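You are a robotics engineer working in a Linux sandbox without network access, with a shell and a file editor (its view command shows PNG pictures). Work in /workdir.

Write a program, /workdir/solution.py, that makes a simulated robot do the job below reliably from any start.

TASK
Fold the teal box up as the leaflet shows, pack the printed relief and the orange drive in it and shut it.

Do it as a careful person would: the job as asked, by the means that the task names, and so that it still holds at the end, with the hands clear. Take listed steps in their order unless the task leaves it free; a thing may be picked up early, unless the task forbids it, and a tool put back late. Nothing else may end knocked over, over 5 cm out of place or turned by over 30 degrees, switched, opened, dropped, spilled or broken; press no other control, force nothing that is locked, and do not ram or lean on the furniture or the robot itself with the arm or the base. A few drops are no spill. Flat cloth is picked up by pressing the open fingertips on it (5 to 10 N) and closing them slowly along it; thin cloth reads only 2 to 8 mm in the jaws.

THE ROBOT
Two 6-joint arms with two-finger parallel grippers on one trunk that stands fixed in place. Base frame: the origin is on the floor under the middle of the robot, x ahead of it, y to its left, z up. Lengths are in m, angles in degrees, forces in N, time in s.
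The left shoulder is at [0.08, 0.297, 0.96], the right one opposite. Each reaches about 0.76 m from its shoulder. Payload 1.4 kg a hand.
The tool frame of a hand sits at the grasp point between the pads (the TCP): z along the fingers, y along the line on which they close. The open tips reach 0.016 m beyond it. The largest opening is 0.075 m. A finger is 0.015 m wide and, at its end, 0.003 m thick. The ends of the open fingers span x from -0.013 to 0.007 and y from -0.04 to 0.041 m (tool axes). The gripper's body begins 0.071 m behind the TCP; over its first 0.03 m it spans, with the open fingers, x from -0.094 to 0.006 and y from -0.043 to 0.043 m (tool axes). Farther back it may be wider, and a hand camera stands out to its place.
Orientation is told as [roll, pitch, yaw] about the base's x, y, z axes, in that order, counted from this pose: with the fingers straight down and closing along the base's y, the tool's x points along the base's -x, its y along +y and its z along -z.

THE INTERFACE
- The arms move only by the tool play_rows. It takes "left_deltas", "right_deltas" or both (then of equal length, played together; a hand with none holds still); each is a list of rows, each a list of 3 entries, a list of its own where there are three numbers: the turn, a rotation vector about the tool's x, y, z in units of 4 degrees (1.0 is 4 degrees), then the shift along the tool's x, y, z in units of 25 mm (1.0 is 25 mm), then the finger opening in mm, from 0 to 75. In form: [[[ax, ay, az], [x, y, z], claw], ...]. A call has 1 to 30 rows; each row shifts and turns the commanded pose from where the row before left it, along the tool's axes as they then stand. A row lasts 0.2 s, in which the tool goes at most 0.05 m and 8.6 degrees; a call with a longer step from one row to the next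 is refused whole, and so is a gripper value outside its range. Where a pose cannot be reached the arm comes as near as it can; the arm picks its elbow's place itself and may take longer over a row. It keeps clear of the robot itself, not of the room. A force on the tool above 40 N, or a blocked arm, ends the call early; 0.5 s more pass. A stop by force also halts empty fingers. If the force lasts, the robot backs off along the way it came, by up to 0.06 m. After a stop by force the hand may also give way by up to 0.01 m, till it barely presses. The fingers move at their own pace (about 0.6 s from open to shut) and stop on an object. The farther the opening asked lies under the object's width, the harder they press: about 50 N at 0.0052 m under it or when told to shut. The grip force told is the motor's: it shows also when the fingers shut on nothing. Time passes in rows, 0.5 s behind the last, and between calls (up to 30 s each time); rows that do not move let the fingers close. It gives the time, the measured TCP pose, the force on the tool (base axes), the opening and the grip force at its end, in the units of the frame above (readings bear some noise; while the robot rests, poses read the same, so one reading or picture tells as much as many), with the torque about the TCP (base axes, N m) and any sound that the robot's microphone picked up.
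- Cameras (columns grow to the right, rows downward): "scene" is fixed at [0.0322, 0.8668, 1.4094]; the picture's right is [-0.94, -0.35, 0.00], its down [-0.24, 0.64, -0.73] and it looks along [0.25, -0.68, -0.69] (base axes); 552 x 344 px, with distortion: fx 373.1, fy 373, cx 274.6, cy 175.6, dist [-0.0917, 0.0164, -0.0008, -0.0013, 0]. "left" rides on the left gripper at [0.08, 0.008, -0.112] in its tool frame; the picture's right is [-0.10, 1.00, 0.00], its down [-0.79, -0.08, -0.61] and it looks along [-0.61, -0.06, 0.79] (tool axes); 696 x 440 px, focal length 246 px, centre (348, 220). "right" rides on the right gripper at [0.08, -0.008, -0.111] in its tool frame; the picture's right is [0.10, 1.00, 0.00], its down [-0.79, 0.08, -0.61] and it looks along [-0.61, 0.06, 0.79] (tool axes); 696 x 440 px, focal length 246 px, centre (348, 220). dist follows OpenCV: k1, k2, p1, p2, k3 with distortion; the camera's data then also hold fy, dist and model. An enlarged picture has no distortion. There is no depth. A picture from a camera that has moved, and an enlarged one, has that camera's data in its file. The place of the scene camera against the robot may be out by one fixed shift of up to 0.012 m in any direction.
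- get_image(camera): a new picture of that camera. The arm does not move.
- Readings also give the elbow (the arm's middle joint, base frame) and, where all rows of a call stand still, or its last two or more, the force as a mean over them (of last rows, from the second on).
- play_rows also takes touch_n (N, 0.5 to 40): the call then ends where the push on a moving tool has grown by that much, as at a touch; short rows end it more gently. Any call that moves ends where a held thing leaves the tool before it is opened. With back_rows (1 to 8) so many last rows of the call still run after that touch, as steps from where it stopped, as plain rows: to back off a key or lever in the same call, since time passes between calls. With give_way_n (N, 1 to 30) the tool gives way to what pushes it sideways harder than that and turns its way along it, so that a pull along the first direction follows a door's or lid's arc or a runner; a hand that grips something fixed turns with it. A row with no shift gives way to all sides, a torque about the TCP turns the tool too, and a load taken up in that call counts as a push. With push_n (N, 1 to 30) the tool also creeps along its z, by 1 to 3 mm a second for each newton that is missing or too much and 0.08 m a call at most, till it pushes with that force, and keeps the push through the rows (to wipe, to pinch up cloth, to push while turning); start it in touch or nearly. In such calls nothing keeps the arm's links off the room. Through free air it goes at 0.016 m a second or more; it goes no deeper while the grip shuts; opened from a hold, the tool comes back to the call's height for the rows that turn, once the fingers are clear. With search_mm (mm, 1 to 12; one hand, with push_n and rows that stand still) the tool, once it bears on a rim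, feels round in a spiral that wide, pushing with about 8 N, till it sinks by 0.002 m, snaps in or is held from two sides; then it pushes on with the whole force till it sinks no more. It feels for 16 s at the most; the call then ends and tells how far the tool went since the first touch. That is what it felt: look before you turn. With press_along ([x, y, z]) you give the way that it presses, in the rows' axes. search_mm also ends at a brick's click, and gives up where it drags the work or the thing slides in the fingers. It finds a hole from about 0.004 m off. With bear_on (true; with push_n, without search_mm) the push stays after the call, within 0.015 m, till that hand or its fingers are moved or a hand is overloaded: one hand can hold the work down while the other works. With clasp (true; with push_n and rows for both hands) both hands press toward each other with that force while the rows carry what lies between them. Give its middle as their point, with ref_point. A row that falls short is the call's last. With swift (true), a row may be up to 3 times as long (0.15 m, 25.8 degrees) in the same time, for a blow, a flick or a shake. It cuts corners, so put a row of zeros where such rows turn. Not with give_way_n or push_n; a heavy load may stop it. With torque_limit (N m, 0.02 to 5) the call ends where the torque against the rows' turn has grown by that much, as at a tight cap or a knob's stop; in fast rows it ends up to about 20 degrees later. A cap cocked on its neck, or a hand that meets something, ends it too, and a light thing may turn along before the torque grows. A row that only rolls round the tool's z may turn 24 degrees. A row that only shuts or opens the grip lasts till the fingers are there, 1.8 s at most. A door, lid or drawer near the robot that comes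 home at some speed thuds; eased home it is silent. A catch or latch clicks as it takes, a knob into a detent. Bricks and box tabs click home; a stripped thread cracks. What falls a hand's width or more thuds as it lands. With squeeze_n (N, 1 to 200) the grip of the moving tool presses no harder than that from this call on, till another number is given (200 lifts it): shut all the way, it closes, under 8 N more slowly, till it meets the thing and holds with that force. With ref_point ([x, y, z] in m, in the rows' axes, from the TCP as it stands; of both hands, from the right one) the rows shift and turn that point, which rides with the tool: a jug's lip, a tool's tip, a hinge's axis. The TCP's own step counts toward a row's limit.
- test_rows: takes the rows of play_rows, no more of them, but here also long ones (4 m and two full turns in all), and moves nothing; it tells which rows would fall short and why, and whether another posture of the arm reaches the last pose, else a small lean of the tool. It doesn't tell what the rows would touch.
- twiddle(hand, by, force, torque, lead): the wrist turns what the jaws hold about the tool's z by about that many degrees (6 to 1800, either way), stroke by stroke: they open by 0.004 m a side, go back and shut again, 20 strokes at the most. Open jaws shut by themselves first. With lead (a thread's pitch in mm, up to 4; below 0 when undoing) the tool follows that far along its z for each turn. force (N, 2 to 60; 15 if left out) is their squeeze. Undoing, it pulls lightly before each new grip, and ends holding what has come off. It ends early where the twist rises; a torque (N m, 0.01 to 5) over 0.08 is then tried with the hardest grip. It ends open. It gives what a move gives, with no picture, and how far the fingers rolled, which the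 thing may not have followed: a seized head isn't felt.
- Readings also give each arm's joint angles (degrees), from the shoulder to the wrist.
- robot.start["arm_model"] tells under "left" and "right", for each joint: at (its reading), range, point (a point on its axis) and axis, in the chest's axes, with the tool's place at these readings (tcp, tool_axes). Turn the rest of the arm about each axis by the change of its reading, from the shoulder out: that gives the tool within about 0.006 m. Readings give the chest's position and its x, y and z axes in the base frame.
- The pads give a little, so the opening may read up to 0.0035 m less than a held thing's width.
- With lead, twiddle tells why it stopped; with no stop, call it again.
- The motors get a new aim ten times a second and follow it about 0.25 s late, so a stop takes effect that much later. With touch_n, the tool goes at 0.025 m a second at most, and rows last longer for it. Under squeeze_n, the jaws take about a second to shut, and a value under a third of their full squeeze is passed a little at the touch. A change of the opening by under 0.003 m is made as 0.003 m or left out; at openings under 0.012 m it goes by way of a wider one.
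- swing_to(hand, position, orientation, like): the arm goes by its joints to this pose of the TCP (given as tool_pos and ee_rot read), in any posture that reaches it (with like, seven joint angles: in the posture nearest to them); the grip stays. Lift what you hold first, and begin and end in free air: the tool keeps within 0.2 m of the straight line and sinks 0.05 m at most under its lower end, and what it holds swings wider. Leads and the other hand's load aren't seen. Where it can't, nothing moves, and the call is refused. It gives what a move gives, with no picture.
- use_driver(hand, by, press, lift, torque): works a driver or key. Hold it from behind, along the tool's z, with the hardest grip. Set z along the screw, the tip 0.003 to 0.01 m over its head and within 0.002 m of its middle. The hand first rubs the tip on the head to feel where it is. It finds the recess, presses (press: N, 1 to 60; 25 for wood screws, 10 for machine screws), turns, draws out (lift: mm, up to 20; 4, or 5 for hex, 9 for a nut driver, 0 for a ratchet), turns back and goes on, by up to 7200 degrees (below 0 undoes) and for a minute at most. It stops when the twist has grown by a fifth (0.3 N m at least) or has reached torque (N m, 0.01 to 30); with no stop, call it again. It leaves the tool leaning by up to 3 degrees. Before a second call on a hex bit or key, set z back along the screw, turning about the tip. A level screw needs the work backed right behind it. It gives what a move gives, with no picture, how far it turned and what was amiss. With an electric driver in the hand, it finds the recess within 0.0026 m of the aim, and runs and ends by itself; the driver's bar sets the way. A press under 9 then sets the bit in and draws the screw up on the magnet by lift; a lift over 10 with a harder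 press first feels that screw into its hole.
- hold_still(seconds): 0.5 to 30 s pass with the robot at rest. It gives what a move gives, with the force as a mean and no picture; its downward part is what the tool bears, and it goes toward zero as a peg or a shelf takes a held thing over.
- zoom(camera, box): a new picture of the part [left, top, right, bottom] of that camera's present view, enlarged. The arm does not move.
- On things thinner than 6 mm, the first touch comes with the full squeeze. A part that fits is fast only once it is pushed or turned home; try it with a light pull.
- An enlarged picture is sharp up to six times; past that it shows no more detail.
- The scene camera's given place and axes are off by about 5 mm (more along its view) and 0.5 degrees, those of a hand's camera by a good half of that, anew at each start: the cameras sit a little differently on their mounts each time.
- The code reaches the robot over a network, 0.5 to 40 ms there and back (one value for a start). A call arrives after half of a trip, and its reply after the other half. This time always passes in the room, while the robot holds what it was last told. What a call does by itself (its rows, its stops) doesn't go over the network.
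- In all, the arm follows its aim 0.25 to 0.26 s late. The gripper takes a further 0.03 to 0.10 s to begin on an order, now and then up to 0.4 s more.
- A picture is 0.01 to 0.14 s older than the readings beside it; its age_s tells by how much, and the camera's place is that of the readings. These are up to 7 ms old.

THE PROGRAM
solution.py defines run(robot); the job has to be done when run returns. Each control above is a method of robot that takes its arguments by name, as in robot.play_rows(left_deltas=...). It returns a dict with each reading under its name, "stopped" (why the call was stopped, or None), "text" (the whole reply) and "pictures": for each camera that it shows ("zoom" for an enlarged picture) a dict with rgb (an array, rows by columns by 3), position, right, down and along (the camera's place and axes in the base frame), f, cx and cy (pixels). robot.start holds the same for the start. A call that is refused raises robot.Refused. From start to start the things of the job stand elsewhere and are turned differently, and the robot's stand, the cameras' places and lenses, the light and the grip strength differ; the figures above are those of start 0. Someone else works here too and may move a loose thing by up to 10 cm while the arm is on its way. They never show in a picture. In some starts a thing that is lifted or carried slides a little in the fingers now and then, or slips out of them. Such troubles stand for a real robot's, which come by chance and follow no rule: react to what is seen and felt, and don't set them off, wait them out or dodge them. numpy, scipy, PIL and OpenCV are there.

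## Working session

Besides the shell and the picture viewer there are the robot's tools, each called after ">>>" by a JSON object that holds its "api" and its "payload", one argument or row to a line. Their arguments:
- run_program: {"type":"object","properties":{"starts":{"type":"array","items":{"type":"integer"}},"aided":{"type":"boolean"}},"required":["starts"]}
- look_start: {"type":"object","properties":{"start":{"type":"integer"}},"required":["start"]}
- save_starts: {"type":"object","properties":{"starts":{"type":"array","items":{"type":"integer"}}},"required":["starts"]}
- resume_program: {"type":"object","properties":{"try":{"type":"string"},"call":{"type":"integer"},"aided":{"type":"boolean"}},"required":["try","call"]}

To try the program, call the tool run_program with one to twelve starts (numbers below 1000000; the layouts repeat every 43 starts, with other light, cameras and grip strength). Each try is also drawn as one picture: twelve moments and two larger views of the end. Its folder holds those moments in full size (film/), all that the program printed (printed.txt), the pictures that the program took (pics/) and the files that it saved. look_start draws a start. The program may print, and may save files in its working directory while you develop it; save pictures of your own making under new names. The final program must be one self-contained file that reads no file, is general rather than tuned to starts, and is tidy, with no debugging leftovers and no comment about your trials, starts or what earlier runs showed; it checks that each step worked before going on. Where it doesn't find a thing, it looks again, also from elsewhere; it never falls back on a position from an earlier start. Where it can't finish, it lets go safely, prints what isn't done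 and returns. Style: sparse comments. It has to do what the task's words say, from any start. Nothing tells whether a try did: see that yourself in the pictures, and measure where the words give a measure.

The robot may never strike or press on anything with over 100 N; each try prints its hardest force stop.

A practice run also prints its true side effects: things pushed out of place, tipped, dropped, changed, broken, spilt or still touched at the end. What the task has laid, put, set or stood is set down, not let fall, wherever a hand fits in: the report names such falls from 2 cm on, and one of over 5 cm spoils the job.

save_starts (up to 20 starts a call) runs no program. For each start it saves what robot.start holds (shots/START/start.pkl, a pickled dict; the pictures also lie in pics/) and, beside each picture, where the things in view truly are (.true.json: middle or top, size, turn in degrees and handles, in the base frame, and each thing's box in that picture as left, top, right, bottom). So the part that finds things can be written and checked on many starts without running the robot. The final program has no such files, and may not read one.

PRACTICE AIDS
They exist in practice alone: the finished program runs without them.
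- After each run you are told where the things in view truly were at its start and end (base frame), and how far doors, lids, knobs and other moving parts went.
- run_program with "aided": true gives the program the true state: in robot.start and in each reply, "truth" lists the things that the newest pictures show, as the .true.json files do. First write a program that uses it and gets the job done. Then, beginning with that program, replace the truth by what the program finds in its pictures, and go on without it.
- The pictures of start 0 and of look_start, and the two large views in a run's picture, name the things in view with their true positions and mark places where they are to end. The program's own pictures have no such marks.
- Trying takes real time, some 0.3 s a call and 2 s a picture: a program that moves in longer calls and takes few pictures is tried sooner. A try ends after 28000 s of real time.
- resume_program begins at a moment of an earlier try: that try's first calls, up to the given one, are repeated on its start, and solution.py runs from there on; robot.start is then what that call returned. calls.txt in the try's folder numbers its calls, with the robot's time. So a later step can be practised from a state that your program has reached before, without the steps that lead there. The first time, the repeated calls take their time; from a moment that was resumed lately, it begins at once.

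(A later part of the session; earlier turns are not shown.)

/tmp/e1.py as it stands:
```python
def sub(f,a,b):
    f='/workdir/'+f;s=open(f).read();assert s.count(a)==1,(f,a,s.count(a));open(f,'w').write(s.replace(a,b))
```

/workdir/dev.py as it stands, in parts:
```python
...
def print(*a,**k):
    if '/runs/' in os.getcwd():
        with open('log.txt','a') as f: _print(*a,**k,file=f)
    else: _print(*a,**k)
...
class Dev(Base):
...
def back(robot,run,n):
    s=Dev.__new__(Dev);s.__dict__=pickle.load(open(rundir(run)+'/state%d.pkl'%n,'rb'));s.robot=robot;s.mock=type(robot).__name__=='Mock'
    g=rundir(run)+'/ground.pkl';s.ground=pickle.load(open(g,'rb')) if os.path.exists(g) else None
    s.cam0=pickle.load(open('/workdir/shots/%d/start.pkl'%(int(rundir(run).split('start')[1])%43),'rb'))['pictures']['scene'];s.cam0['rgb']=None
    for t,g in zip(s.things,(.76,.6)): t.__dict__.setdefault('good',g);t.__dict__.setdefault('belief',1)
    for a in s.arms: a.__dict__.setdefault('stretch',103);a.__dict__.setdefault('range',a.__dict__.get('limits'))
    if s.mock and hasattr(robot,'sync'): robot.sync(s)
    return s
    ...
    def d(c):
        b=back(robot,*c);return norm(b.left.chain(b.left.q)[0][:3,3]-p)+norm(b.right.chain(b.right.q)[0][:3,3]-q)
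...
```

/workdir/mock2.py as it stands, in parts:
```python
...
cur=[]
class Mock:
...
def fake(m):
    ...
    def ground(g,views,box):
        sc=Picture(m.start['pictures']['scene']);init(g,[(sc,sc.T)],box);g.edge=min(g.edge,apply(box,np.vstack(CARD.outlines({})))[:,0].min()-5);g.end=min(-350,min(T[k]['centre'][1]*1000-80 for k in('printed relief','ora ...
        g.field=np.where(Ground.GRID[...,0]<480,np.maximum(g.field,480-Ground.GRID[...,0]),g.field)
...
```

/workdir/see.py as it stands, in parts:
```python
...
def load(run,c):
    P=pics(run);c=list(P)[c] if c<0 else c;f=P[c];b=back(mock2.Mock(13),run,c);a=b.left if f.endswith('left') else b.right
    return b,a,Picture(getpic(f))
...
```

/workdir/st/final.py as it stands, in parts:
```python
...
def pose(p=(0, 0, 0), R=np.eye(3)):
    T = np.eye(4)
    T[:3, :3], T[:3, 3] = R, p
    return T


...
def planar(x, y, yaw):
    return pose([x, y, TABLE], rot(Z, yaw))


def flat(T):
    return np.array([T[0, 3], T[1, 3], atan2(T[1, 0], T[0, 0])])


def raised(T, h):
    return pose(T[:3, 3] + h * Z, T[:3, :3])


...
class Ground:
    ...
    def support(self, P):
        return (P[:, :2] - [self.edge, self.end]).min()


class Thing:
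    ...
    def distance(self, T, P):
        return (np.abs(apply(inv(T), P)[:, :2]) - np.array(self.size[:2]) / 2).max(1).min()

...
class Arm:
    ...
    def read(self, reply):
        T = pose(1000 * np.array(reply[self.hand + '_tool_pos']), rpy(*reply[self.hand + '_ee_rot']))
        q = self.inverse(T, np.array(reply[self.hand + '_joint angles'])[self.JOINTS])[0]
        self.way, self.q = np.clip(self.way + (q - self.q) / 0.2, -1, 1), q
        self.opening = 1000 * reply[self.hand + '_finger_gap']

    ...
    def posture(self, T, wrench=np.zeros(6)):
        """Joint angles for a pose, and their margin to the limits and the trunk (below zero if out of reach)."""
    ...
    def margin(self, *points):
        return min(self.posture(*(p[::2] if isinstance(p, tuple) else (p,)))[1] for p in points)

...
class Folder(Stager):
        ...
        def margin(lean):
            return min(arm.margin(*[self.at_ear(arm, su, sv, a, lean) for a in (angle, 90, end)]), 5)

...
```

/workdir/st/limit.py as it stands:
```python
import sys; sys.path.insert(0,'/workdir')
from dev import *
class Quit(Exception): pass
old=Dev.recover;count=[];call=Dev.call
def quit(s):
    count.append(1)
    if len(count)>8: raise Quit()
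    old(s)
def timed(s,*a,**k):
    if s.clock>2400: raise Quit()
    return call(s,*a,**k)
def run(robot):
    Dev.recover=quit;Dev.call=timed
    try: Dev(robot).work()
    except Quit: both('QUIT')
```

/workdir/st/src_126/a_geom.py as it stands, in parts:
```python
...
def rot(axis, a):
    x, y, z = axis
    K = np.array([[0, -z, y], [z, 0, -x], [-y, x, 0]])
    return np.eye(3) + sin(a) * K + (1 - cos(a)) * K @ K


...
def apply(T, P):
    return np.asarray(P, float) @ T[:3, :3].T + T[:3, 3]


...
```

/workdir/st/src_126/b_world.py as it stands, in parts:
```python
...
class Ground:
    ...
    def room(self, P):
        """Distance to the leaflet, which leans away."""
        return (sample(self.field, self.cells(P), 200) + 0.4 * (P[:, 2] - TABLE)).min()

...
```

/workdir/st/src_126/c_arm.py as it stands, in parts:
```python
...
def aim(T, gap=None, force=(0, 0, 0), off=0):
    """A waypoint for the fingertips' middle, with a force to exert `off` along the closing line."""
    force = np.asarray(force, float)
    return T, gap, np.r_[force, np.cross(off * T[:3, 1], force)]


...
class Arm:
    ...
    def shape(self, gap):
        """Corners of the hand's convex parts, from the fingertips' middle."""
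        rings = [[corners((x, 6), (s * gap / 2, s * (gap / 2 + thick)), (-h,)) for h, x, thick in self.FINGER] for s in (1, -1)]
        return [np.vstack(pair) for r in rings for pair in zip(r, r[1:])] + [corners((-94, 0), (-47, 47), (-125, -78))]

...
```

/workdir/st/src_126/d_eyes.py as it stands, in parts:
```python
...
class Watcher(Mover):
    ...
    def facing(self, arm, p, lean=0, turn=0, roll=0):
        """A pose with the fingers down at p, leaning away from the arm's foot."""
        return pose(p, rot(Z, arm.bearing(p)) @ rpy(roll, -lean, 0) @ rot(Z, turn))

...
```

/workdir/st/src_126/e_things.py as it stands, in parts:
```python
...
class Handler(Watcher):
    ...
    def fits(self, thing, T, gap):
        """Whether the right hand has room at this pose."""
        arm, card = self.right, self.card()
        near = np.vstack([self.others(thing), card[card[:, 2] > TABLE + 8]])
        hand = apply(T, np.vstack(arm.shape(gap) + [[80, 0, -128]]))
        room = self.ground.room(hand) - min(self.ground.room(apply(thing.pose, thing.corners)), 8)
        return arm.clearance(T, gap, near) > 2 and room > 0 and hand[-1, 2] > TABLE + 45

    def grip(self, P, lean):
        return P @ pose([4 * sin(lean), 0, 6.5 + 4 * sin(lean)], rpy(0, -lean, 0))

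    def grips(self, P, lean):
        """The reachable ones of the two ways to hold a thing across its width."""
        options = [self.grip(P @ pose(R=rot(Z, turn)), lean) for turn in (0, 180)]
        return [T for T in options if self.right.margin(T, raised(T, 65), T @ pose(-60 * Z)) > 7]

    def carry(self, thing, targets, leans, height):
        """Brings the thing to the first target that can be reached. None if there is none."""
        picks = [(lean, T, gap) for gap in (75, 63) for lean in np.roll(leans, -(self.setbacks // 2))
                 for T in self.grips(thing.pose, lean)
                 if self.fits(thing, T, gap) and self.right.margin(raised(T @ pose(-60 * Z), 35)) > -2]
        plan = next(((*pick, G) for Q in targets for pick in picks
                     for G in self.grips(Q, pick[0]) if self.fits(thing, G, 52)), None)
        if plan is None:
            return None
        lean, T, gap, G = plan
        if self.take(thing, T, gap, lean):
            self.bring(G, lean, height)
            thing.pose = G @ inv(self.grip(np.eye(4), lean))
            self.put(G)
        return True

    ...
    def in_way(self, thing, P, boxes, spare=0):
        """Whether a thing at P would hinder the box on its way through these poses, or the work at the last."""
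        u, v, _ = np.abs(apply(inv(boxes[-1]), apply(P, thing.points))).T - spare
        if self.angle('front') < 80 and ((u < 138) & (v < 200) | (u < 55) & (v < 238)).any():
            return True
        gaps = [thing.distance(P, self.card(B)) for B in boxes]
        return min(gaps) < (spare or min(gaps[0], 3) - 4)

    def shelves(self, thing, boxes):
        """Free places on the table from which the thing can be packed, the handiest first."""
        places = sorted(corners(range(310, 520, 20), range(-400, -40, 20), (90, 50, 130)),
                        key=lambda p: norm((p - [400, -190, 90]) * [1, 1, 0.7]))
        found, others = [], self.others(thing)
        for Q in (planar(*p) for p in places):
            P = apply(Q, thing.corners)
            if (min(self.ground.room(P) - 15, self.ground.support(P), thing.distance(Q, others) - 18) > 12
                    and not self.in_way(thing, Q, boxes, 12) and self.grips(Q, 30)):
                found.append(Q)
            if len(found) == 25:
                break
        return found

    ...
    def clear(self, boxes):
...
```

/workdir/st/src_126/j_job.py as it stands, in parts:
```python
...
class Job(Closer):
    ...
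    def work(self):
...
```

```bash
cd /workdir; cat src/g_fold.py
```

```text
from f_stage import *


class Folder(Stager):
    """The hand moves that bend the card."""
    draw = 7.7

    def pin(self, arm, u, v, press, lean=35, roll=0, brace=0, height=3):
        """Holds the card down with the shut fingertips."""
        options = [self.facing(arm, apply(self.box, [u, v, height]), lean + k, 0, -roll * arm.side)
                   for k in (0, -5, 5, -10, 10, -15, 15, -20)]
        T = next((T for T in options if arm.margin(aim(T, 0, -press * Z), raised(T, 90)) > 4), options[0])
        self.travel(arm, raised(T, 90), 0)
        self.go(arm, raised(T, 10))
        self.settle(arm, 3)
        self.go(arm, raised(T, -3), aim(T, 0, -press * Z), aim(T, 0, -press * Z - brace * self.box[:3, 1]), pace=4)

    def land(self, c, d, roll, height, gap=75):
        self.go(c.arm, c.tips(-d, height, roll, gap))
        self.settle(c.arm)
        self.go(c.arm, c.tips(-d, 7, roll, gap), pace=9)

    def let_go(self, c, d, roll):
        gap = c.arm.opening
        way = ((roll, 10, 20, 12), (roll, 20, 35, 10), (roll - 4, 65, 70, 8), (roll / 2, 75, 75, 6))
        self.go(c.arm, *[c.tips(-d, 3, r, min(gap + wide, 75), (0, -force), shut=min(gap + wider, 75))
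                         for r, wide, wider, force in way],
                c.tips(-d, 4, 7, 75, (0, -2)), c.tips(-d, 12, 0, 75))

    def catch(self, c, length, attempt, jointed, d=17, press=23):
        """Lifts a flat flap by friction on its edge, with the outer tip just down on the table."""
        arm, origin, gap = c.arm, c.origin, length + d
        squeeze, drop = ((16, 2.2), (13, 2.7), (17, 1.8), (12, 2.2), (14, 3.1))[attempt % 5]
        if self.ground.support(apply(self.box, [origin + length * c.way])) < -15:
            drop += 2
        # The arm's springs pull less toward the robot than away from it.
        far = self.box[0, :3] @ c.way > 0.5
        force = (-self.draw if far else -5, -press)
        tilt = -atan2(drop, gap + 6)
        self.land(c, d, tilt, 14, gap + 6)
        arm.stretch = 136
        self.go(arm, *[c.tips(-d, 3, tilt, gap + 6, (0, -k)) for k in (0, 5, press)], pace=2)
        inner, outer = c.where()
        c.origin = origin + (inner + [d, -3]) @ [c.way, Z]
        tilt = -atan2(2 * drop - (inner - outer)[1], gap + 3)
        self.go(arm, c.tips(-d, 3, tilt, gap + 6, force), *[c.tips(-d, 3, tilt, gap, force, shut=length)] * 4, squeeze_n=squeeze)
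        self.note(c, 'sq')
        c.origin = origin + (c.where()[0] + [d, -3]) @ [c.way, Z]
        rolls = range(0, 13, 3) if jointed else range(0, 15, 2) if far else range(0, 25, 3)
        self.go(arm, *[c.tips(-d, 3, roll, arm.opening, force, shut=length) for roll in rolls])
        arm.stretch = 122
        if far:
            self.go(arm, *[c.tips(-d, 3, roll, arm.opening, force, shut=length) for roll in (16, 18, 20)])
        elif jointed:
            # Squeezed hard, a flap with a second crease in it would buckle there.
            self.note(c, 'half')
            self.go(arm, *[c.tips(-d, 3, roll, arm.opening, (-1, -press), shut=length)
                           for roll in (12, 12, 15, 18, 21, 24, 27)], squeeze_n=8)
        self.note(c, 'roll')
        if far and c.where()[0, 0] < -d - 16:
            # The card slid on the table.
            self.draw = max(self.draw - 1.2, 5)
        self.let_go(c, d, 20 if far else 24)
        c.origin, arm.stretch = origin, arm.STRETCH

    def pinch(self, c, d, length, angle, end, seconds, top=28, press=22):
        """Bends a flap further: one tip bears on the box, d from the crease, and the hand rolls the other under the edge."""
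        arm, origin = c.arm, c.origin
        gap = d + length * cos(angle) + 1.5 * sin(angle)

        def bear(roll, gap, shut=None, force=press):
            return c.tips(-d, 3, roll, gap, (0, -force), shut=shut)

        self.land(c, d, -1, length * sin(angle) + 12)
        self.go(arm, bear(-1, 75, force=0), bear(-1, 75, force=5), bear(-1, 75),
                *[bear(-1, gap, gap - 8)] * (4 if gap > 62 else 7), pace=2, squeeze_n=5)
        self.note(c, 'sq')
        c.origin = origin + (c.where()[0] + [d, -3]) @ [c.way, Z]
        lever = d + np.clip(arm.opening - gap, -6, 6)
        height = length * sin(angle) - 1.5 - 1.5 * cos(angle) + arm.opening * sin(1)
        way = []
        for roll in (*np.linspace(2, top, 9), top):
            rise = min(lever * sin(roll) + height + 1.5 * cos(roll), 0.9 * length)
            gap = lever * cos(roll) + np.sqrt(length ** 2 - rise ** 2) + 1.5 * sin(angle) - 1 - 2.5 * roll / top
            way.append(bear(roll, min(gap, arm.opening), gap))
        self.go(arm, *way, squeeze_n=14)
        self.note(c, 'roll')
        if rise > 0.82 * length and end > top + 90:
            last = (lever * sin(end) + 1.5) / sin(end - top) - 2
            self.go(arm, *[bear(top, g) for g in np.linspace(gap, min(last, gap), 7)], squeeze_n=20)
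            self.note(c, 'over')
        self.hold(seconds if rise > 0.82 * length else 2)
        self.let_go(c, d, top)
        c.origin = origin

    def overfold(self, c, length, angle, end, seconds, crush, pull):
        """Closes the jaws over a standing flap, to lay it in past the upright."""
        edge = length * cos(angle) + 1.5
        d = min(68 - edge, c.room)

        def bear(roll, gap, share=1.0):
            return c.tips(-d, 3, roll, gap, -share * np.array([pull, 18 + min(pull, 3)]))

        def sweep():
            for a in np.linspace(93, end, int((end - 93) / 7) + 2):
                s, z = 0.72 * length * ray(a) + 1.5 * ray(a - 90) + [d, -1.5]
                roll = min(a - 88, 28, atan2(z, s))
                yield roll, (d * sin(a) + 1.5 + 1.5 * cos(a)) / sin(a - roll)

        self.land(c, d, 0, length + 10)
        self.go(c.arm, bear(0, 75, 0), bear(0, 75), pace=2, squeeze_n=30)
        self.go(c.arm, *[bear(0, gap) for gap in np.arange(d + edge, d + 3, -5)], *[bear(*k) for k in sweep()])
        self.note(c, 'overfold')
        slip = np.clip(c.where()[0, 0] + d, 0, 9) * (end < 150)
        d -= slip
        path = list(sweep())
        if slip > 3:
            self.go(c.arm, *[bear(*path[-1])] * 3)
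            self.note(c, 'more')
        if crush and angle > 68 and d > 46:
            self.crush(c, crush, seconds)
        else:
            self.hold(seconds)
        self.go(c.arm, *[bear(roll, gap + 6, 0.55) for roll, gap in path[:2:-2]], bear(8, 70, 0.45), c.tips(-d, 8, 0, 75))

    def crush(self, c, press, seconds):
        """Leans on the laid-in flap with the outer tip alone."""
        gap, reach = c.arm.opening, c.where()[1] - [0, 1.5]
        way = [c.tips(*([0, 1.5] + norm(reach) * ray(atan2(*reach[::-1]) + k)), roll, gap - k / 3,
                      (-0.21 * press, -press), outer=True)
               for k, roll in ((4, 26), (9, 22), (15, 16), (20, 10))]
        self.go(c.arm, *way)
        self.note(c, 'crush')
        self.hold(seconds)
        self.note(c, 'held')
        self.go(c.arm, *way[2::-1])

    def crease(self, name):
        """The crease of a flap that one hand can raise, and the flap's length."""
        if name == 'top':
            return Crease(self, self.left, [-12, -129.5], [0, -1], -1, room=36), 47.1
        s = -1 if name[-1] == '-' else 1
        at, way, flip, length = {'side': ([81.5 * s, 30], [s, 0], s, 41.8), 'wing': ([77.1 * s, 221], [s, 0], -s, 33.5),
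                                 'flap': ([0, 292.5], [0, 1], 1, 32)}[name[:4]]
        return Crease(self, self.left, at, way, flip), length

    def flap_need(self, name):
        c, length = self.crease(name)
        way = [c.tips(length - 69, 3, -3, 75, (0, -22)), c.tips(-44, 3, 28, 50, (0, -22))]
        beyond = c.origin + (length + 14) * c.way + np.outer([-15, 15], np.cross(Z, c.way))
        return self.need(c.arm, way, beyond, c.origin - 17 * c.way)

    def raise_flap(self, name, wanted, enough, end, seconds, crush=0):
        """Bends a flap again and again until it stays up."""
        (c, length), folds, place, most = self.crease(name), 0, self.box[:2, 3], 110
        # A flat flap can look slightly raised; if it is untouched, or a pinch has not helped, it counts as flat.
        doubtful = self.angle(name) < 5

        def view(angle):
            # An edge tells little while it moves along the line of sight, or while the flap is seen edge on.
            slanted = name == 'top' or name == 'side+' and angle < 5.5 or name[:4] == 'wing' and angle > 54
            return c.tips(-60, 75, 20, 75) if slanted else c.tips(-35, 75, 0, 75)

        self.lift(c.arm, 70)
        self.travel(c.arm, view(self.angle(name)))
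        for attempt in range(27):
            self.look(c.arm, (name, 0, most))
            angle = self.angle(name)
            most = min(2 * angle + 50, 110)
            if angle >= (enough if folds else wanted) or folds == 4 or attempt == 26:
                break
            if self.ground.support(apply(self.box, [c.origin - 17 * c.way])) < 11:
                raise Trouble('the box is too near the edge')
            if norm(self.box[:2, 3] - place) > 25 and not self.suits(self.flap_need(name)):
                raise Trouble('the box has slid away')
            if angle < (2.5 if attempt > 3 and attempt % 3 == 1 else 5.5) or angle < 13 and doubtful:
                self.catch(c, length, attempt, name == 'top')
                doubtful = False
            elif angle < (63 if name == 'top' else 54):
                doubtful = True
                self.pinch(c, min(69 - length * cos(angle), 0.78 * c.room), length, max(angle, 5.5), min(end, 135), seconds)
            else:
                flat_down = end > 150
                self.overfold(c, length, angle, min(end + 4 * folds * flat_down, 170), min(seconds * (1 + folds), 25),
                              crush, (3 + folds) * flat_down)
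                folds += 1
            self.go(c.arm, raised(c.arm.goal, 50), view(angle))
        if angle < enough - 4:
            raise Trouble('the %s does not stay up' % name.strip('+-'))

    def at_ear(self, arm, su, sv, a, lean=0, tilt=0, back=0, r=36):
        """The shut fingers behind an ear. The tip starts low and ahead of the finger; a push higher up would bend the side."""
        side, v, early = self.angle('side+' if su > 0 else 'side-'), sv * Y, max(cos(a), 0)
        up, inward = su * cos(side) * X + sin(side) * Z, cos(side) * Z - su * sin(side) * X
        hinge = np.array([81.5 * su, 83.2 * sv, 1.5]) + (14 - 7 * early) * up
        p = apply(self.box, hinge + r * (cos(a) * v + sin(a) * inward) + (6 + back) * (sin(a) * v - cos(a) * inward))
        T = self.facing(arm, p, lean, -np.clip(wrap(sv * 90 + flat(self.box)[2] - arm.bearing(p)), -112, 112))
        return pose(p, rot(self.box[:3, 1], -tilt * early) @ T[:3, :3])

    def before_ear(self, arm, su, sv, angle, lean=0):
        slant = su * (inv(self.box) @ self.at_ear(arm, su, sv, 0, lean))[0, 0]
        sprawl = 30 * max(cos(self.angle('side+' if su > 0 else 'side-')), 0)
        T = self.at_ear(arm, su, sv, angle, lean, 0, 18 + cos(angle) * max(34 * slant, sprawl))
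        return raised(T, max(TABLE + 8 - T[2, 3], 0))

    def ear_need(self, sv):
        arm = self.left if sv > 0 else self.right
        return self.need(arm, [self.before_ear(arm, -1, sv, 0)])

    def push_ear(self, arm, su, sv, angle, end, seconds):
        """Sweeps an ear inward."""
        def margin(lean):
            return min(arm.margin(*[self.at_ear(arm, su, sv, a, lean) for a in (angle, 90, end)]), 5)

        lean = max((0, 8, 16, 24, 32, 40), key=margin)
        tilt = next((k for k in (12, 8, 4) if su < 0 and arm.margin(self.at_ear(arm, su, sv, angle, lean, k)) > 3), 0)
        start = self.before_ear(arm, su, sv, angle, lean)
        self.travel(arm, raised(start, 60), 0)
        self.go(arm, start)
        self.settle(arm, 2.5)
        self.go(arm, *[self.at_ear(arm, su, sv, a, lean, tilt) for a in np.linspace(angle, end, int((end - angle) / 10) + 2)])
        self.note(None, 'ear %d %d' % (lean, tilt))
        self.hold(seconds)
        way = [self.at_ear(arm, su, sv, a, lean) for a in np.linspace(end, 60, 6)]
        self.go(arm, *way, raised(way[-1], 85))

    def fold_ears(self, sv, wanted, end, seconds):
        arm = self.left if sv > 0 else self.right
        helper, names = self.other(arm), [('back ear' if sv > 0 else 'front ear') + k for k in '+-']
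        self.lift(arm, 120)
        self.park(arm)
        self.pin(helper, 0, -105 * sv, 12, 35, 10)
        for su, name in zip((1, -1), names):
            for attempt in range(3):
                if self.angle(name) < wanted:
                    self.push_ear(arm, su, sv, self.angle(name), min(end + 5 * attempt, 170), seconds * (1 + attempt))
                    self.look(arm, (name, 0, 120))
        self.lift(helper, 100)
        if min(map(self.angle, names)) < wanted - 8:
            raise Trouble('an ear does not stay in')
```

```bash
cd /workdir; grep -E '>>|Trouble' mk/2.txt | sed -n '/>> pack/,$p' | head -8; python3 - <<'E'
import sys;sys.path.insert(0,'/workdir')
from dev import *
last=None
for n in range(1,727,3):
    f='runs/126_start128/state%d.pkl'%n
    if os.path.exists(f):
        t=pickle.load(open(f,'rb'))['truth'].get('leaflet')
        if t and t['centre']!=last: last=t['centre'];print(n,last)
T={}
for c in ('scene','left','right'):
    for t in json.load(open(f'/workdir/shots/2/pics/000_{c}.true.json'))['things']: T[t['name']]=t
print({k:(t['centre'],t.get('yaw')) for k,t in T.items() if not k.startswith('teal box ')})
E
grep -E '>>' runs/126_start128/log.txt | cut -c1-50 | sed -n '/crease_lid/,$p' | tr '\n' ';'
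```

```text
287 >> pack t=504
294 >> take drive [ 390. -198.  -90.] t=514
303 >> put [413.  153.6 -90. ] t=529
316 >> pull relief t=552
Trouble: the relief is out of reach
316 >> recover t=552
324 >> pack t=563
331 >> pull relief t=572
1 [0.615, 0.311, 0.873]
79 [0.621, 0.31, 0.873]
82 [0.628, 0.31, 0.873]
{'teal box': ([0.364, 0.227, 0.741], -5.0), 'printed relief': ([0.555, -0.152, 0.752], 83.0), 'orange drive': ([0.368, -0.116, 0.749], -39.0)}
474 >> crease_lid t=765;476 >> raise_flap wing+ t=769;524 >> raise_flap wing- t=854;572 >> raise_flap flap t=934;609 >> pack t=987;621 >> take relief [ 391. -200.  -90.] t=1001;634 >> put [393.6 150.6 -90.2] t=1021;652 >> take drive [ 486.3 -196.1  -70. ] t=1048;663 >> put [328.3 151.5 -89.9] t=1067;677 >> shut t=1089;677 >> steady t=1089;689 >> raise_lid t=1103;699 >> swing_lid t=1120;703 >> tuck t=1132;
```

```bash
cd /workdir; python3 - <<'E'
exec(open('/tmp/e1.py').read())
sub('src/e_things.py',"""self.right.margin(raised(T @ pose(-60 * Z), 35)) > -2]""","""self.right.margin(raised(T @ pose(-60 * Z), 35)) > -20]""")
E
cat > t_35.py <<'E'
import sys;sys.argv=[sys.argv[0],'35']
from mock2 import *
m=Mock(35);fake(m);j=back(m,(125,35),46);cur[:]=[j];a=j.right;th=j.things[1]
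for T in j.grips(th.pose,10): print(a.posture(raised(T@pose(-60*Z),35)))
j.clear([j.box,planar(380,140,0)]);print(flat(th.pose))
E
python3 t_35.py; cp st/limit.py solution.py; sh mall.sh 2 35; R="[250,-350,0],[640,30,180]" OMP_NUM_THREADS=1 timeout 100 python3 t_pick.py 5 pack 70 > /tmp/p1.txt 2>&1 & R="[250,-200,0],[560,30,180]" OMP_NUM_THREADS=1 timeout 100 python3 t_pick.py 6 aside 70 > /tmp/p2.txt 2>&1; wait; cat /tmp/p1.txt /tmp/p2.txt; python3 build.py && cp st/final.py solution.py
```

```text
(array([  31. ,   63.7,   34.1,   87.1,   79.8, -105.3]), np.float64(-0.9524556240079504))
(array([30.6, 61.3, 38.8, 79.9, 99.2, 74.2]), np.float64(8.052948650132663))
49 >> take drive [480.5 -37.5 -45. ] t=2
57 >> put [ 310.4 -179.5 -130. ] t=16
[ 310. -180.   50.]
2: drag 1 take 2 pull 8 Not done: pack the relief and the drive; shut the lid; draw |Trouble: the relief is out of reach| time 703 pics 45 cpu 32 
35: drag 1 take 3 pull 0  time 657 pics 38 cpu 14 tuck apart 21 358 r 362 84 853
n 26 {'take': 58, 'pull': 3}
n 32 {'take': 38, 'pull': 2}
1930 lines; longest 130
```

```bash
cd /workdir; cat > t_2.py <<'E'
import sys;sys.argv=[sys.argv[0],'2']
from mock2 import *
import dev
m=Mock(2);fake(m);j=Dev(m);cur[:]=[j];dev._print=lambda *a,**k:None;pr=builtins.print
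def pull(s,thing,targets):
    arm=s.right;P=thing.pose;pr(flat(P),len(targets),'room thing',s.ground.room(apply(P,thing.corners)),s.ground.edge,s.ground.end)
    for lean in (10,0,20,30,38):
        for turn in (0,180):
            T=s.grip(P@pose(R=rot(Z,turn)),lean);pr(lean,turn,[round(arm.margin(K),1) for K in (T,raised(T,65),T@pose(-60*Z),raised(T@pose(-60*Z),35))],s.fits(thing,T,75),s.fits(thing,T,63))
    for lean,turn in ((0,0),(20,0),(32,90),(32,-90),(45,90)):
        T=s.facing(arm,P[:3,3]+16*Z,lean,turn);hand=apply(T,np.vstack(arm.shape(0)+[[80,0,-128]]));pr(lean,turn,arm.margin(aim(T,0,-7*Z),raised(T,75)),s.fits(thing,T,0),s.ground.room(hand))
    pr([flat(t) for t in targets[:4]])
    sys.exit()
Dev.pull=pull
j.work()
E
python3 t_2.py 2>&1 | tail -20
```

```text
[ 555. -152.   83.] 25 room thing 13.728825875371838 175.0 -350
10 0 [np.float64(15.7), np.float64(5.0), np.float64(11.0), np.float64(0.1)] False False
10 180 [np.float64(4.3), np.float64(3.7), np.float64(-0.2), np.float64(-6.5)] False False
0 0 [np.float64(-1.0), np.float64(-13.4), np.float64(-14.9), np.float64(-11.8)] False False
0 180 [np.float64(8.0), np.float64(8.0), np.float64(8.0), np.float64(8.0)] False False
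20 0 [np.float64(27.8), np.float64(20.6), np.float64(26.1), np.float64(19.2)] False False
20 180 [np.float64(-3.4), np.float64(-11.5), np.float64(-16.8), np.float64(-23.1)] False False
30 0 [np.float64(36.0), np.float64(30.4), np.float64(33.4), np.float64(26.9)] False False
30 180 [np.float64(-23.4), np.float64(-28.1), np.float64(-43.8), np.float64(-55.5)] False False
38 0 [np.float64(40.9), np.float64(36.3), np.float64(37.7), np.float64(31.5)] False False
38 180 [np.float64(-35.8), np.float64(-41.9), np.float64(-58.1), np.float64(-67.9)] False False
0 0 -34.04979633428163 False -22.50796220127575
20 0 35.505890525323046 False -10.325918284357435
32 90 32.08030988376292 False -7.120117327745052
32 -90 32.078616803332196 False -7.120117327745052
45 90 31.590933380719264 False -6.50238160471255
[array([ 390., -200.,   90.]), array([ 390., -180.,   90.]), array([ 410., -200.,   90.]), array([ 410., -180.,   90.])]
```

```bash
cd /workdir; python3 - <<'E'
exec(open('/tmp/e1.py').read())
sub('src/e_things.py',"""> 2 and room > 0 and hand""","""> 2 and room > -4 * self.setbacks and hand""")
sub('src/e_things.py',"""            if (min(self.ground.room(P) - 15, self.ground.support(P), thing.distance(Q, others) - 18) > 12
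                    and not self.in_way(thing, Q, boxes, 12) and self.grips(Q, 30)):
""","""            room = min(self.ground.room(P) - 15, self.ground.support(P), thing.distance(Q, others) - 18)
            if room > 12 - 3 * self.setbacks and not self.in_way(thing, Q, boxes, 12) and self.grips(Q, 30):
""")
E
python3 build.py; cp st/limit.py solution.py; TOP=final sh mall.sh 2 36 | cut -c1-170; cp st/final.py solution.py; cp -r src st/src_127; python3 -c "print([l+43*k for l,k in zip((0,1,2,4,5,6,8,9,10,11,12,13),range(10,22))])"
```

```text
1930 lines; longest 130
2: drag 1 take 3 pull 5 Trouble: the relief is out of reach| time 762 pics 46 cpu 25 tuck apart 21 427 r 362 84 853
36: drag 2 take 4 pull 0 Trouble: there is no room for the drive| time 703 pics 39 cpu 13 tuck apart 21 387 r 362 84 853
[430, 474, 518, 563, 607, 651, 696, 740, 784, 828, 872, 916]
```

>>> {"api": "run_program", "payload": {
  "starts": [430,474,518,563,607,651,696,740,784,828,872,916]
}}

```text
start 430: the program ran to its end; ended at 1184 s after 761 calls; force stops 1, the hardest at 40 N; side effects: none; picture: runs/127_start430/film.png
truly, at the start (base frame, m): teal box middle [0.308, 0.232, 0.741], turned 5.0 degrees; printed relief middle [0.247, -0.048, 0.752], turned -134.0 degrees; teal box inside top [0.308, 0.234, 0.743], turned 5.0 degrees; orange drive middle [0.475, -0.126, 0.749], turned -61.0 degrees; teal box right side middle [0.411, 0.242, 0.741], turned to 0.0 degrees (shut 90.0, open 0.0); teal box back wall middle [0.299, 0.34, 0.741], turned to -0.0 degrees (shut 90.0, open 0.0); teal box front wall middle [0.318, 0.124, 0.741], turned to -0.0 degrees (shut 90.0, open 0.0); teal box left side middle [0.206, 0.223, 0.741], turned to 0.0 degrees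 (shut 90.0, open 0.0); teal box wall top middle [0.32, 0.1, 0.741], turned to 0.0 degrees (shut 90.0, open 0.0); teal box right back ear middle [0.401, 0.349, 0.741], turned to 0.0 degrees (shut 90.0, open 0.0); teal box right front ear middle [0.421, 0.132, 0.741], turned to -0.0 degrees (shut 90.0, open 0.0); teal box left back ear middle [0.196, 0.33, 0.741], turned to 0.0 degrees (shut 90.0, open 0.0); teal box left front ear middle [0.216, 0.113, 0.741], turned to -0.0 degrees (shut 90.0, open 0.0); teal box inner wall middle [0.322, 0.075, 0.741], turned to 0.0 degrees (shut 90.0, open 0.0); teal box lid middle [0.29, 0.443, 0.741], turned to 0.0 degrees (shut 90.0, open 0.0); leaflet middle [0.589, 0.333, 0.873], turned -81.0 degrees
truly, at the end (base frame, m): teal box middle [0.378, 0.126, 0.741], turned -1.0 degrees; printed relief middle [0.411, 0.131, 0.755], turned 89.0 degrees; teal box inside top [0.378, 0.127, 0.743], turned -1.0 degrees; orange drive middle [0.343, 0.132, 0.752], turned -90.0 degrees; teal box left back ear middle [0.323, 0.21, 0.763], turned to 89.4 degrees (shut 90.0, open 0.0); teal box back wall middle [0.38, 0.213, 0.763], turned to 87.1 degrees (shut 90.0, open 0.0); teal box right back ear middle [0.437, 0.208, 0.763], turned to 89.3 degrees (shut 90.0, open 0.0); leaflet middle [0.595, 0.328, 0.873], turned -82.0 degrees; teal box left lid wing middle [0.303, 0.131, 0.768], turned to 95.0 degrees (shut 90.0, open 0.0); teal box lid middle [0.379, 0.133, 0.784], turned to 93.1 degrees (shut 90.0, open 0.0); teal box left side middle [0.297, 0.127, 0.763], turned to 90.4 degrees (shut 90.0, open 0.0); teal box right lid wing middle [0.454, 0.128, 0.768], turned to 96.2 degrees (shut 90.0, open 0.0); teal box right side middle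 [0.46, 0.124, 0.763], turned to 89.5 degrees (shut 90.0, open 0.0); teal box lid flap middle [0.377, 0.05, 0.767], turned to 86.2 degrees (shut 90.0, open 0.0); teal box wall top middle [0.377, 0.042, 0.784], turned to 93.3 degrees (shut 90.0, open 0.0); teal box left front ear middle [0.323, 0.043, 0.763], turned to 89.6 degrees (shut 90.0, open 0.0)
truly, parts that move: teal box right side turns from 90 (shut) to 0 (open) degrees: 0 at the start, 0 to 142.5 on the way, 89.5 at the end; teal box back wall turns from 90 (shut) to 0 (open) degrees: -0 at the start, -0.6 to 90.6 on the way, 87.1 at the end; teal box front wall turns from 90 (shut) to 0 (open) degrees: -0 at the start, -0.2 to 91.5 on the way, 89.3 at the end; teal box left side turns from 90 (shut) to 0 (open) degrees: 0 at the start, 0 to 148.8 on the way, 90.4 at the end; teal box wall top turns from 90 (shut) to 0 (open) degrees: 0 at the start, -0.1 to 133 on the way, 93.3 at the end; teal box right back ear turns from 90 (shut) to 0 (open) degrees: 0 at the start, -13.5 to 157 on the way, 89.3 at the end; teal box right front ear turns from 90 (shut) to 0 (open) degrees: -0 at the start, -13.2 to 148.3 on the way, 89.5 at the end; teal box left back ear turns from 90 (shut) to 0 (open) degrees: 0 at the start, -30.6 to 158 on the way, 89.4 at the end
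Trouble: a move was cut short: stopped in row 12 (left hand): the force on the tool passed its limit at 40 N (the readings are from after the stop); the commanded pose is now the measured one
Trouble: a move was cut short: out of reach
The box is folded, packed and shut.

start 474: the program ran to its end; ended at 1065 s after 657 calls; force stops 0; side effects: none; picture: runs/127_start474/film.png
truly, at the start (base frame, m): teal box middle [0.481, 0.116, 0.741], turned 25.0 degrees; printed relief middle [0.371, -0.123, 0.752], turned -95.0 degrees; teal box inside top [0.48, 0.117, 0.743], turned 25.0 degrees; orange drive middle [0.58, -0.307, 0.749], turned 36.0 degrees; teal box left back ear middle [0.342, 0.169, 0.741], turned to 0.0 degrees (shut 90.0, open 0.0); teal box left side middle [0.388, 0.072, 0.741], turned to 0.0 degrees (shut 90.0, open 0.0); teal box left lid wing middle [0.305, 0.27, 0.741], turned to 0.0 degrees (shut 90.0, open 0.0); teal box back wall middle [0.435, 0.214, 0.741], turned to -0.0 degrees (shut 90.0, open 0.0); teal box left front ear middle [0.435, -0.028, 0.741], turned to -0.0 degrees (shut 90.0, open 0.0); teal box lid middle [0.391, 0.307, 0.741], turned to 0.0 degrees (shut 90.0, open 0.0); teal box front wall middle [0.527, 0.018, 0.741], turned to -0.0 degrees (shut 90.0, open 0.0); teal box wall top middle [0.538, -0.005, 0.741], turned to -0.0 degrees (shut 90.0, open 0.0); teal box right back ear middle [0.528, 0.257, 0.741], turned to 0.0 degrees (shut 90.0, open 0.0); teal box right side middle [0.574, 0.16, 0.741], turned to 0.0 degrees (shut 90.0, open 0.0); teal box inner wall middle [0.548, -0.027, 0.741], turned to 0.0 degrees (shut 90.0, open 0.0); teal box lid flap middle [0.349, 0.396,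 0.741], turned to 0.0 degrees (shut 90.0, open 0.0)
truly, at the end (base frame, m): teal box middle [0.377, 0.134, 0.741], turned 4.0 degrees; printed relief middle [0.406, 0.139, 0.755], turned -86.0 degrees; teal box inside top [0.377, 0.136, 0.743], turned 4.0 degrees; orange drive middle [0.342, 0.136, 0.752], turned 93.0 degrees; teal box left back ear middle [0.314, 0.213, 0.763], turned to 89.3 degrees (shut 90.0, open 0.0); teal box back wall middle [0.37, 0.221, 0.763], turned to 87.1 degrees (shut 90.0, open 0.0); teal box right back ear middle [0.428, 0.222, 0.763], turned to 89.3 degrees (shut 90.0, open 0.0); teal box lid middle [0.376, 0.141, 0.784], turned to 93.1 degrees (shut 90.0, open 0.0); teal box left lid wing middle [0.301, 0.133, 0.768], turned to 93.7 degrees (shut 90.0, open 0.0); teal box left side middle [0.295, 0.128, 0.763], turned to 89.5 degrees (shut 90.0, open 0.0); teal box right lid wing middle [0.451, 0.144, 0.768], turned to 96.9 degrees (shut 90.0, open 0.0); teal box right side middle [0.458, 0.14, 0.763], turned to 89.5 degrees (shut 90.0, open 0.0); teal box wall top middle [0.383, 0.051, 0.784], turned to 92.9 degrees (shut 90.0, open 0.0); teal box lid flap middle [0.382, 0.059, 0.767], turned to 86.0 degrees (shut 90.0, open 0.0); teal box left front ear middle [0.329, 0.047, 0.763], turned to 89.5 degrees (shut 90.0, open 0.0); teal box inner wall middle [0.383, 0.054, 0.763], turned to 86.5 degrees (shut 90.0, open 0.0)
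truly, parts that move: teal box left back ear turns from 90 (shut) to 0 (open) degrees: 0 at the start, -27.5 to 157.4 on the way, 89.3 at the end; teal box left side turns from 90 (shut) to 0 (open) degrees: 0 at the start, 0 to 147.6 on the way, 89.5 at the end; teal box left lid wing turns from 90 (shut) to 0 (open) degrees: 0 at the start, 0 to 158.3 on the way, 93.7 at the end; teal box back wall turns from 90 (shut) to 0 (open) degrees: -0 at the start, -7.1 to 90.6 on the way, 87.1 at the end; teal box left front ear turns from 90 (shut) to 0 (open) degrees: -0 at the start, -27.5 to 147.5 on the way, 89.5 at the end; teal box lid turns from 90 (shut) to 0 (open) degrees: 0 at the start, -0.7 to 93.1 on the way, 93.1 at the end; teal box front wall turns from 90 (shut) to 0 (open) degrees: -0 at the start, -0.2 to 91.3 on the way, 89.3 at the end; teal box wall top turns from 90 (shut) to 0 (open) degrees: -0 at the start, -0 to 133.7 on the way, 92.9 at the end
The box is folded, packed and shut.

start 518: the program ran to its end; ended at 1120 s after 691 calls; force stops 0; side effects: none; picture: runs/127_start518/film.png
truly, at the start (base frame, m): teal box middle [0.364, 0.227, 0.741], turned -5.0 degrees; printed relief middle [0.555, -0.152, 0.752], turned 83.0 degrees; teal box inside top [0.365, 0.229, 0.743], turned -5.0 degrees; orange drive middle [0.368, -0.116, 0.749], turned -39.0 degrees; teal box left side middle [0.262, 0.237, 0.741], turned to 0.0 degrees (shut 90.0, open 0.0); teal box front wall middle [0.354, 0.12, 0.741], turned to -0.0 degrees (shut 90.0, open 0.0); teal box wall top middle [0.352, 0.095, 0.741], turned to -0.0 degrees (shut 90.0, open 0.0); teal box left front ear middle [0.251, 0.127, 0.741], turned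 to -0.0 degrees (shut 90.0, open 0.0); teal box right side middle [0.467, 0.218, 0.741], turned to 0.0 degrees (shut 90.0, open 0.0); teal box back wall middle [0.375, 0.335, 0.741], turned to -0.0 degrees (shut 90.0, open 0.0); teal box inner wall middle [0.349, 0.071, 0.741], turned to 0.0 degrees (shut 90.0, open 0.0); teal box left back ear middle [0.272, 0.344, 0.741], turned to 0.0 degrees (shut 90.0, open 0.0); teal box right front ear middle [0.456, 0.108, 0.741], turned to -0.0 degrees (shut 90.0, open 0.0); teal box right back ear middle [0.477, 0.325, 0.741], turned to 0.0 degrees (shut 90.0, open 0.0); teal box lid middle [0.384, 0.438, 0.741], turned to 0.0 degrees (shut 90.0, open 0.0); teal box left lid wing middle [0.292, 0.45, 0.741], turned to 0.0 degrees (shut 90.0, open 0.0)
truly, at the end (base frame, m): teal box middle [0.393, 0.133, 0.741], turned -1.0 degrees; printed relief middle [0.359, 0.14, 0.755], turned 89.0 degrees; teal box inside top [0.394, 0.135, 0.743], turned -1.0 degrees; orange drive middle [0.422, 0.138, 0.752], turned 89.0 degrees; teal box left back ear middle [0.338, 0.218, 0.763], turned to 89.3 degrees (shut 90.0, open 0.0); teal box back wall middle [0.395, 0.221, 0.763], turned to 87.1 degrees (shut 90.0, open 0.0); teal box right back ear middle [0.453, 0.215, 0.763], turned to 89.3 degrees (shut 90.0, open 0.0); teal box left lid wing middle [0.318, 0.139, 0.768], turned to 94.5 degrees (shut 90.0, open 0.0); teal box lid middle [0.394, 0.14, 0.784], turned to 93.1 degrees (shut 90.0, open 0.0); teal box left side middle [0.312, 0.135, 0.763], turned to 89.2 degrees (shut 90.0, open 0.0); teal box right lid wing middle [0.469, 0.136, 0.768], turned to 93.8 degrees (shut 90.0, open 0.0); teal box right side middle [0.475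, 0.131, 0.763], turned to 89.2 degrees (shut 90.0, open 0.0); teal box left front ear middle [0.337, 0.051, 0.763], turned to 89.5 degrees (shut 90.0, open 0.0); teal box lid flap middle [0.392, 0.058, 0.767], turned to 86.2 degrees (shut 90.0, open 0.0); teal box wall top middle [0.392, 0.05, 0.784], turned to 90.9 degrees (shut 90.0, open 0.0); teal box inner wall middle [0.392, 0.053, 0.763], turned to 88.2 degrees (shut 90.0, open 0.0)
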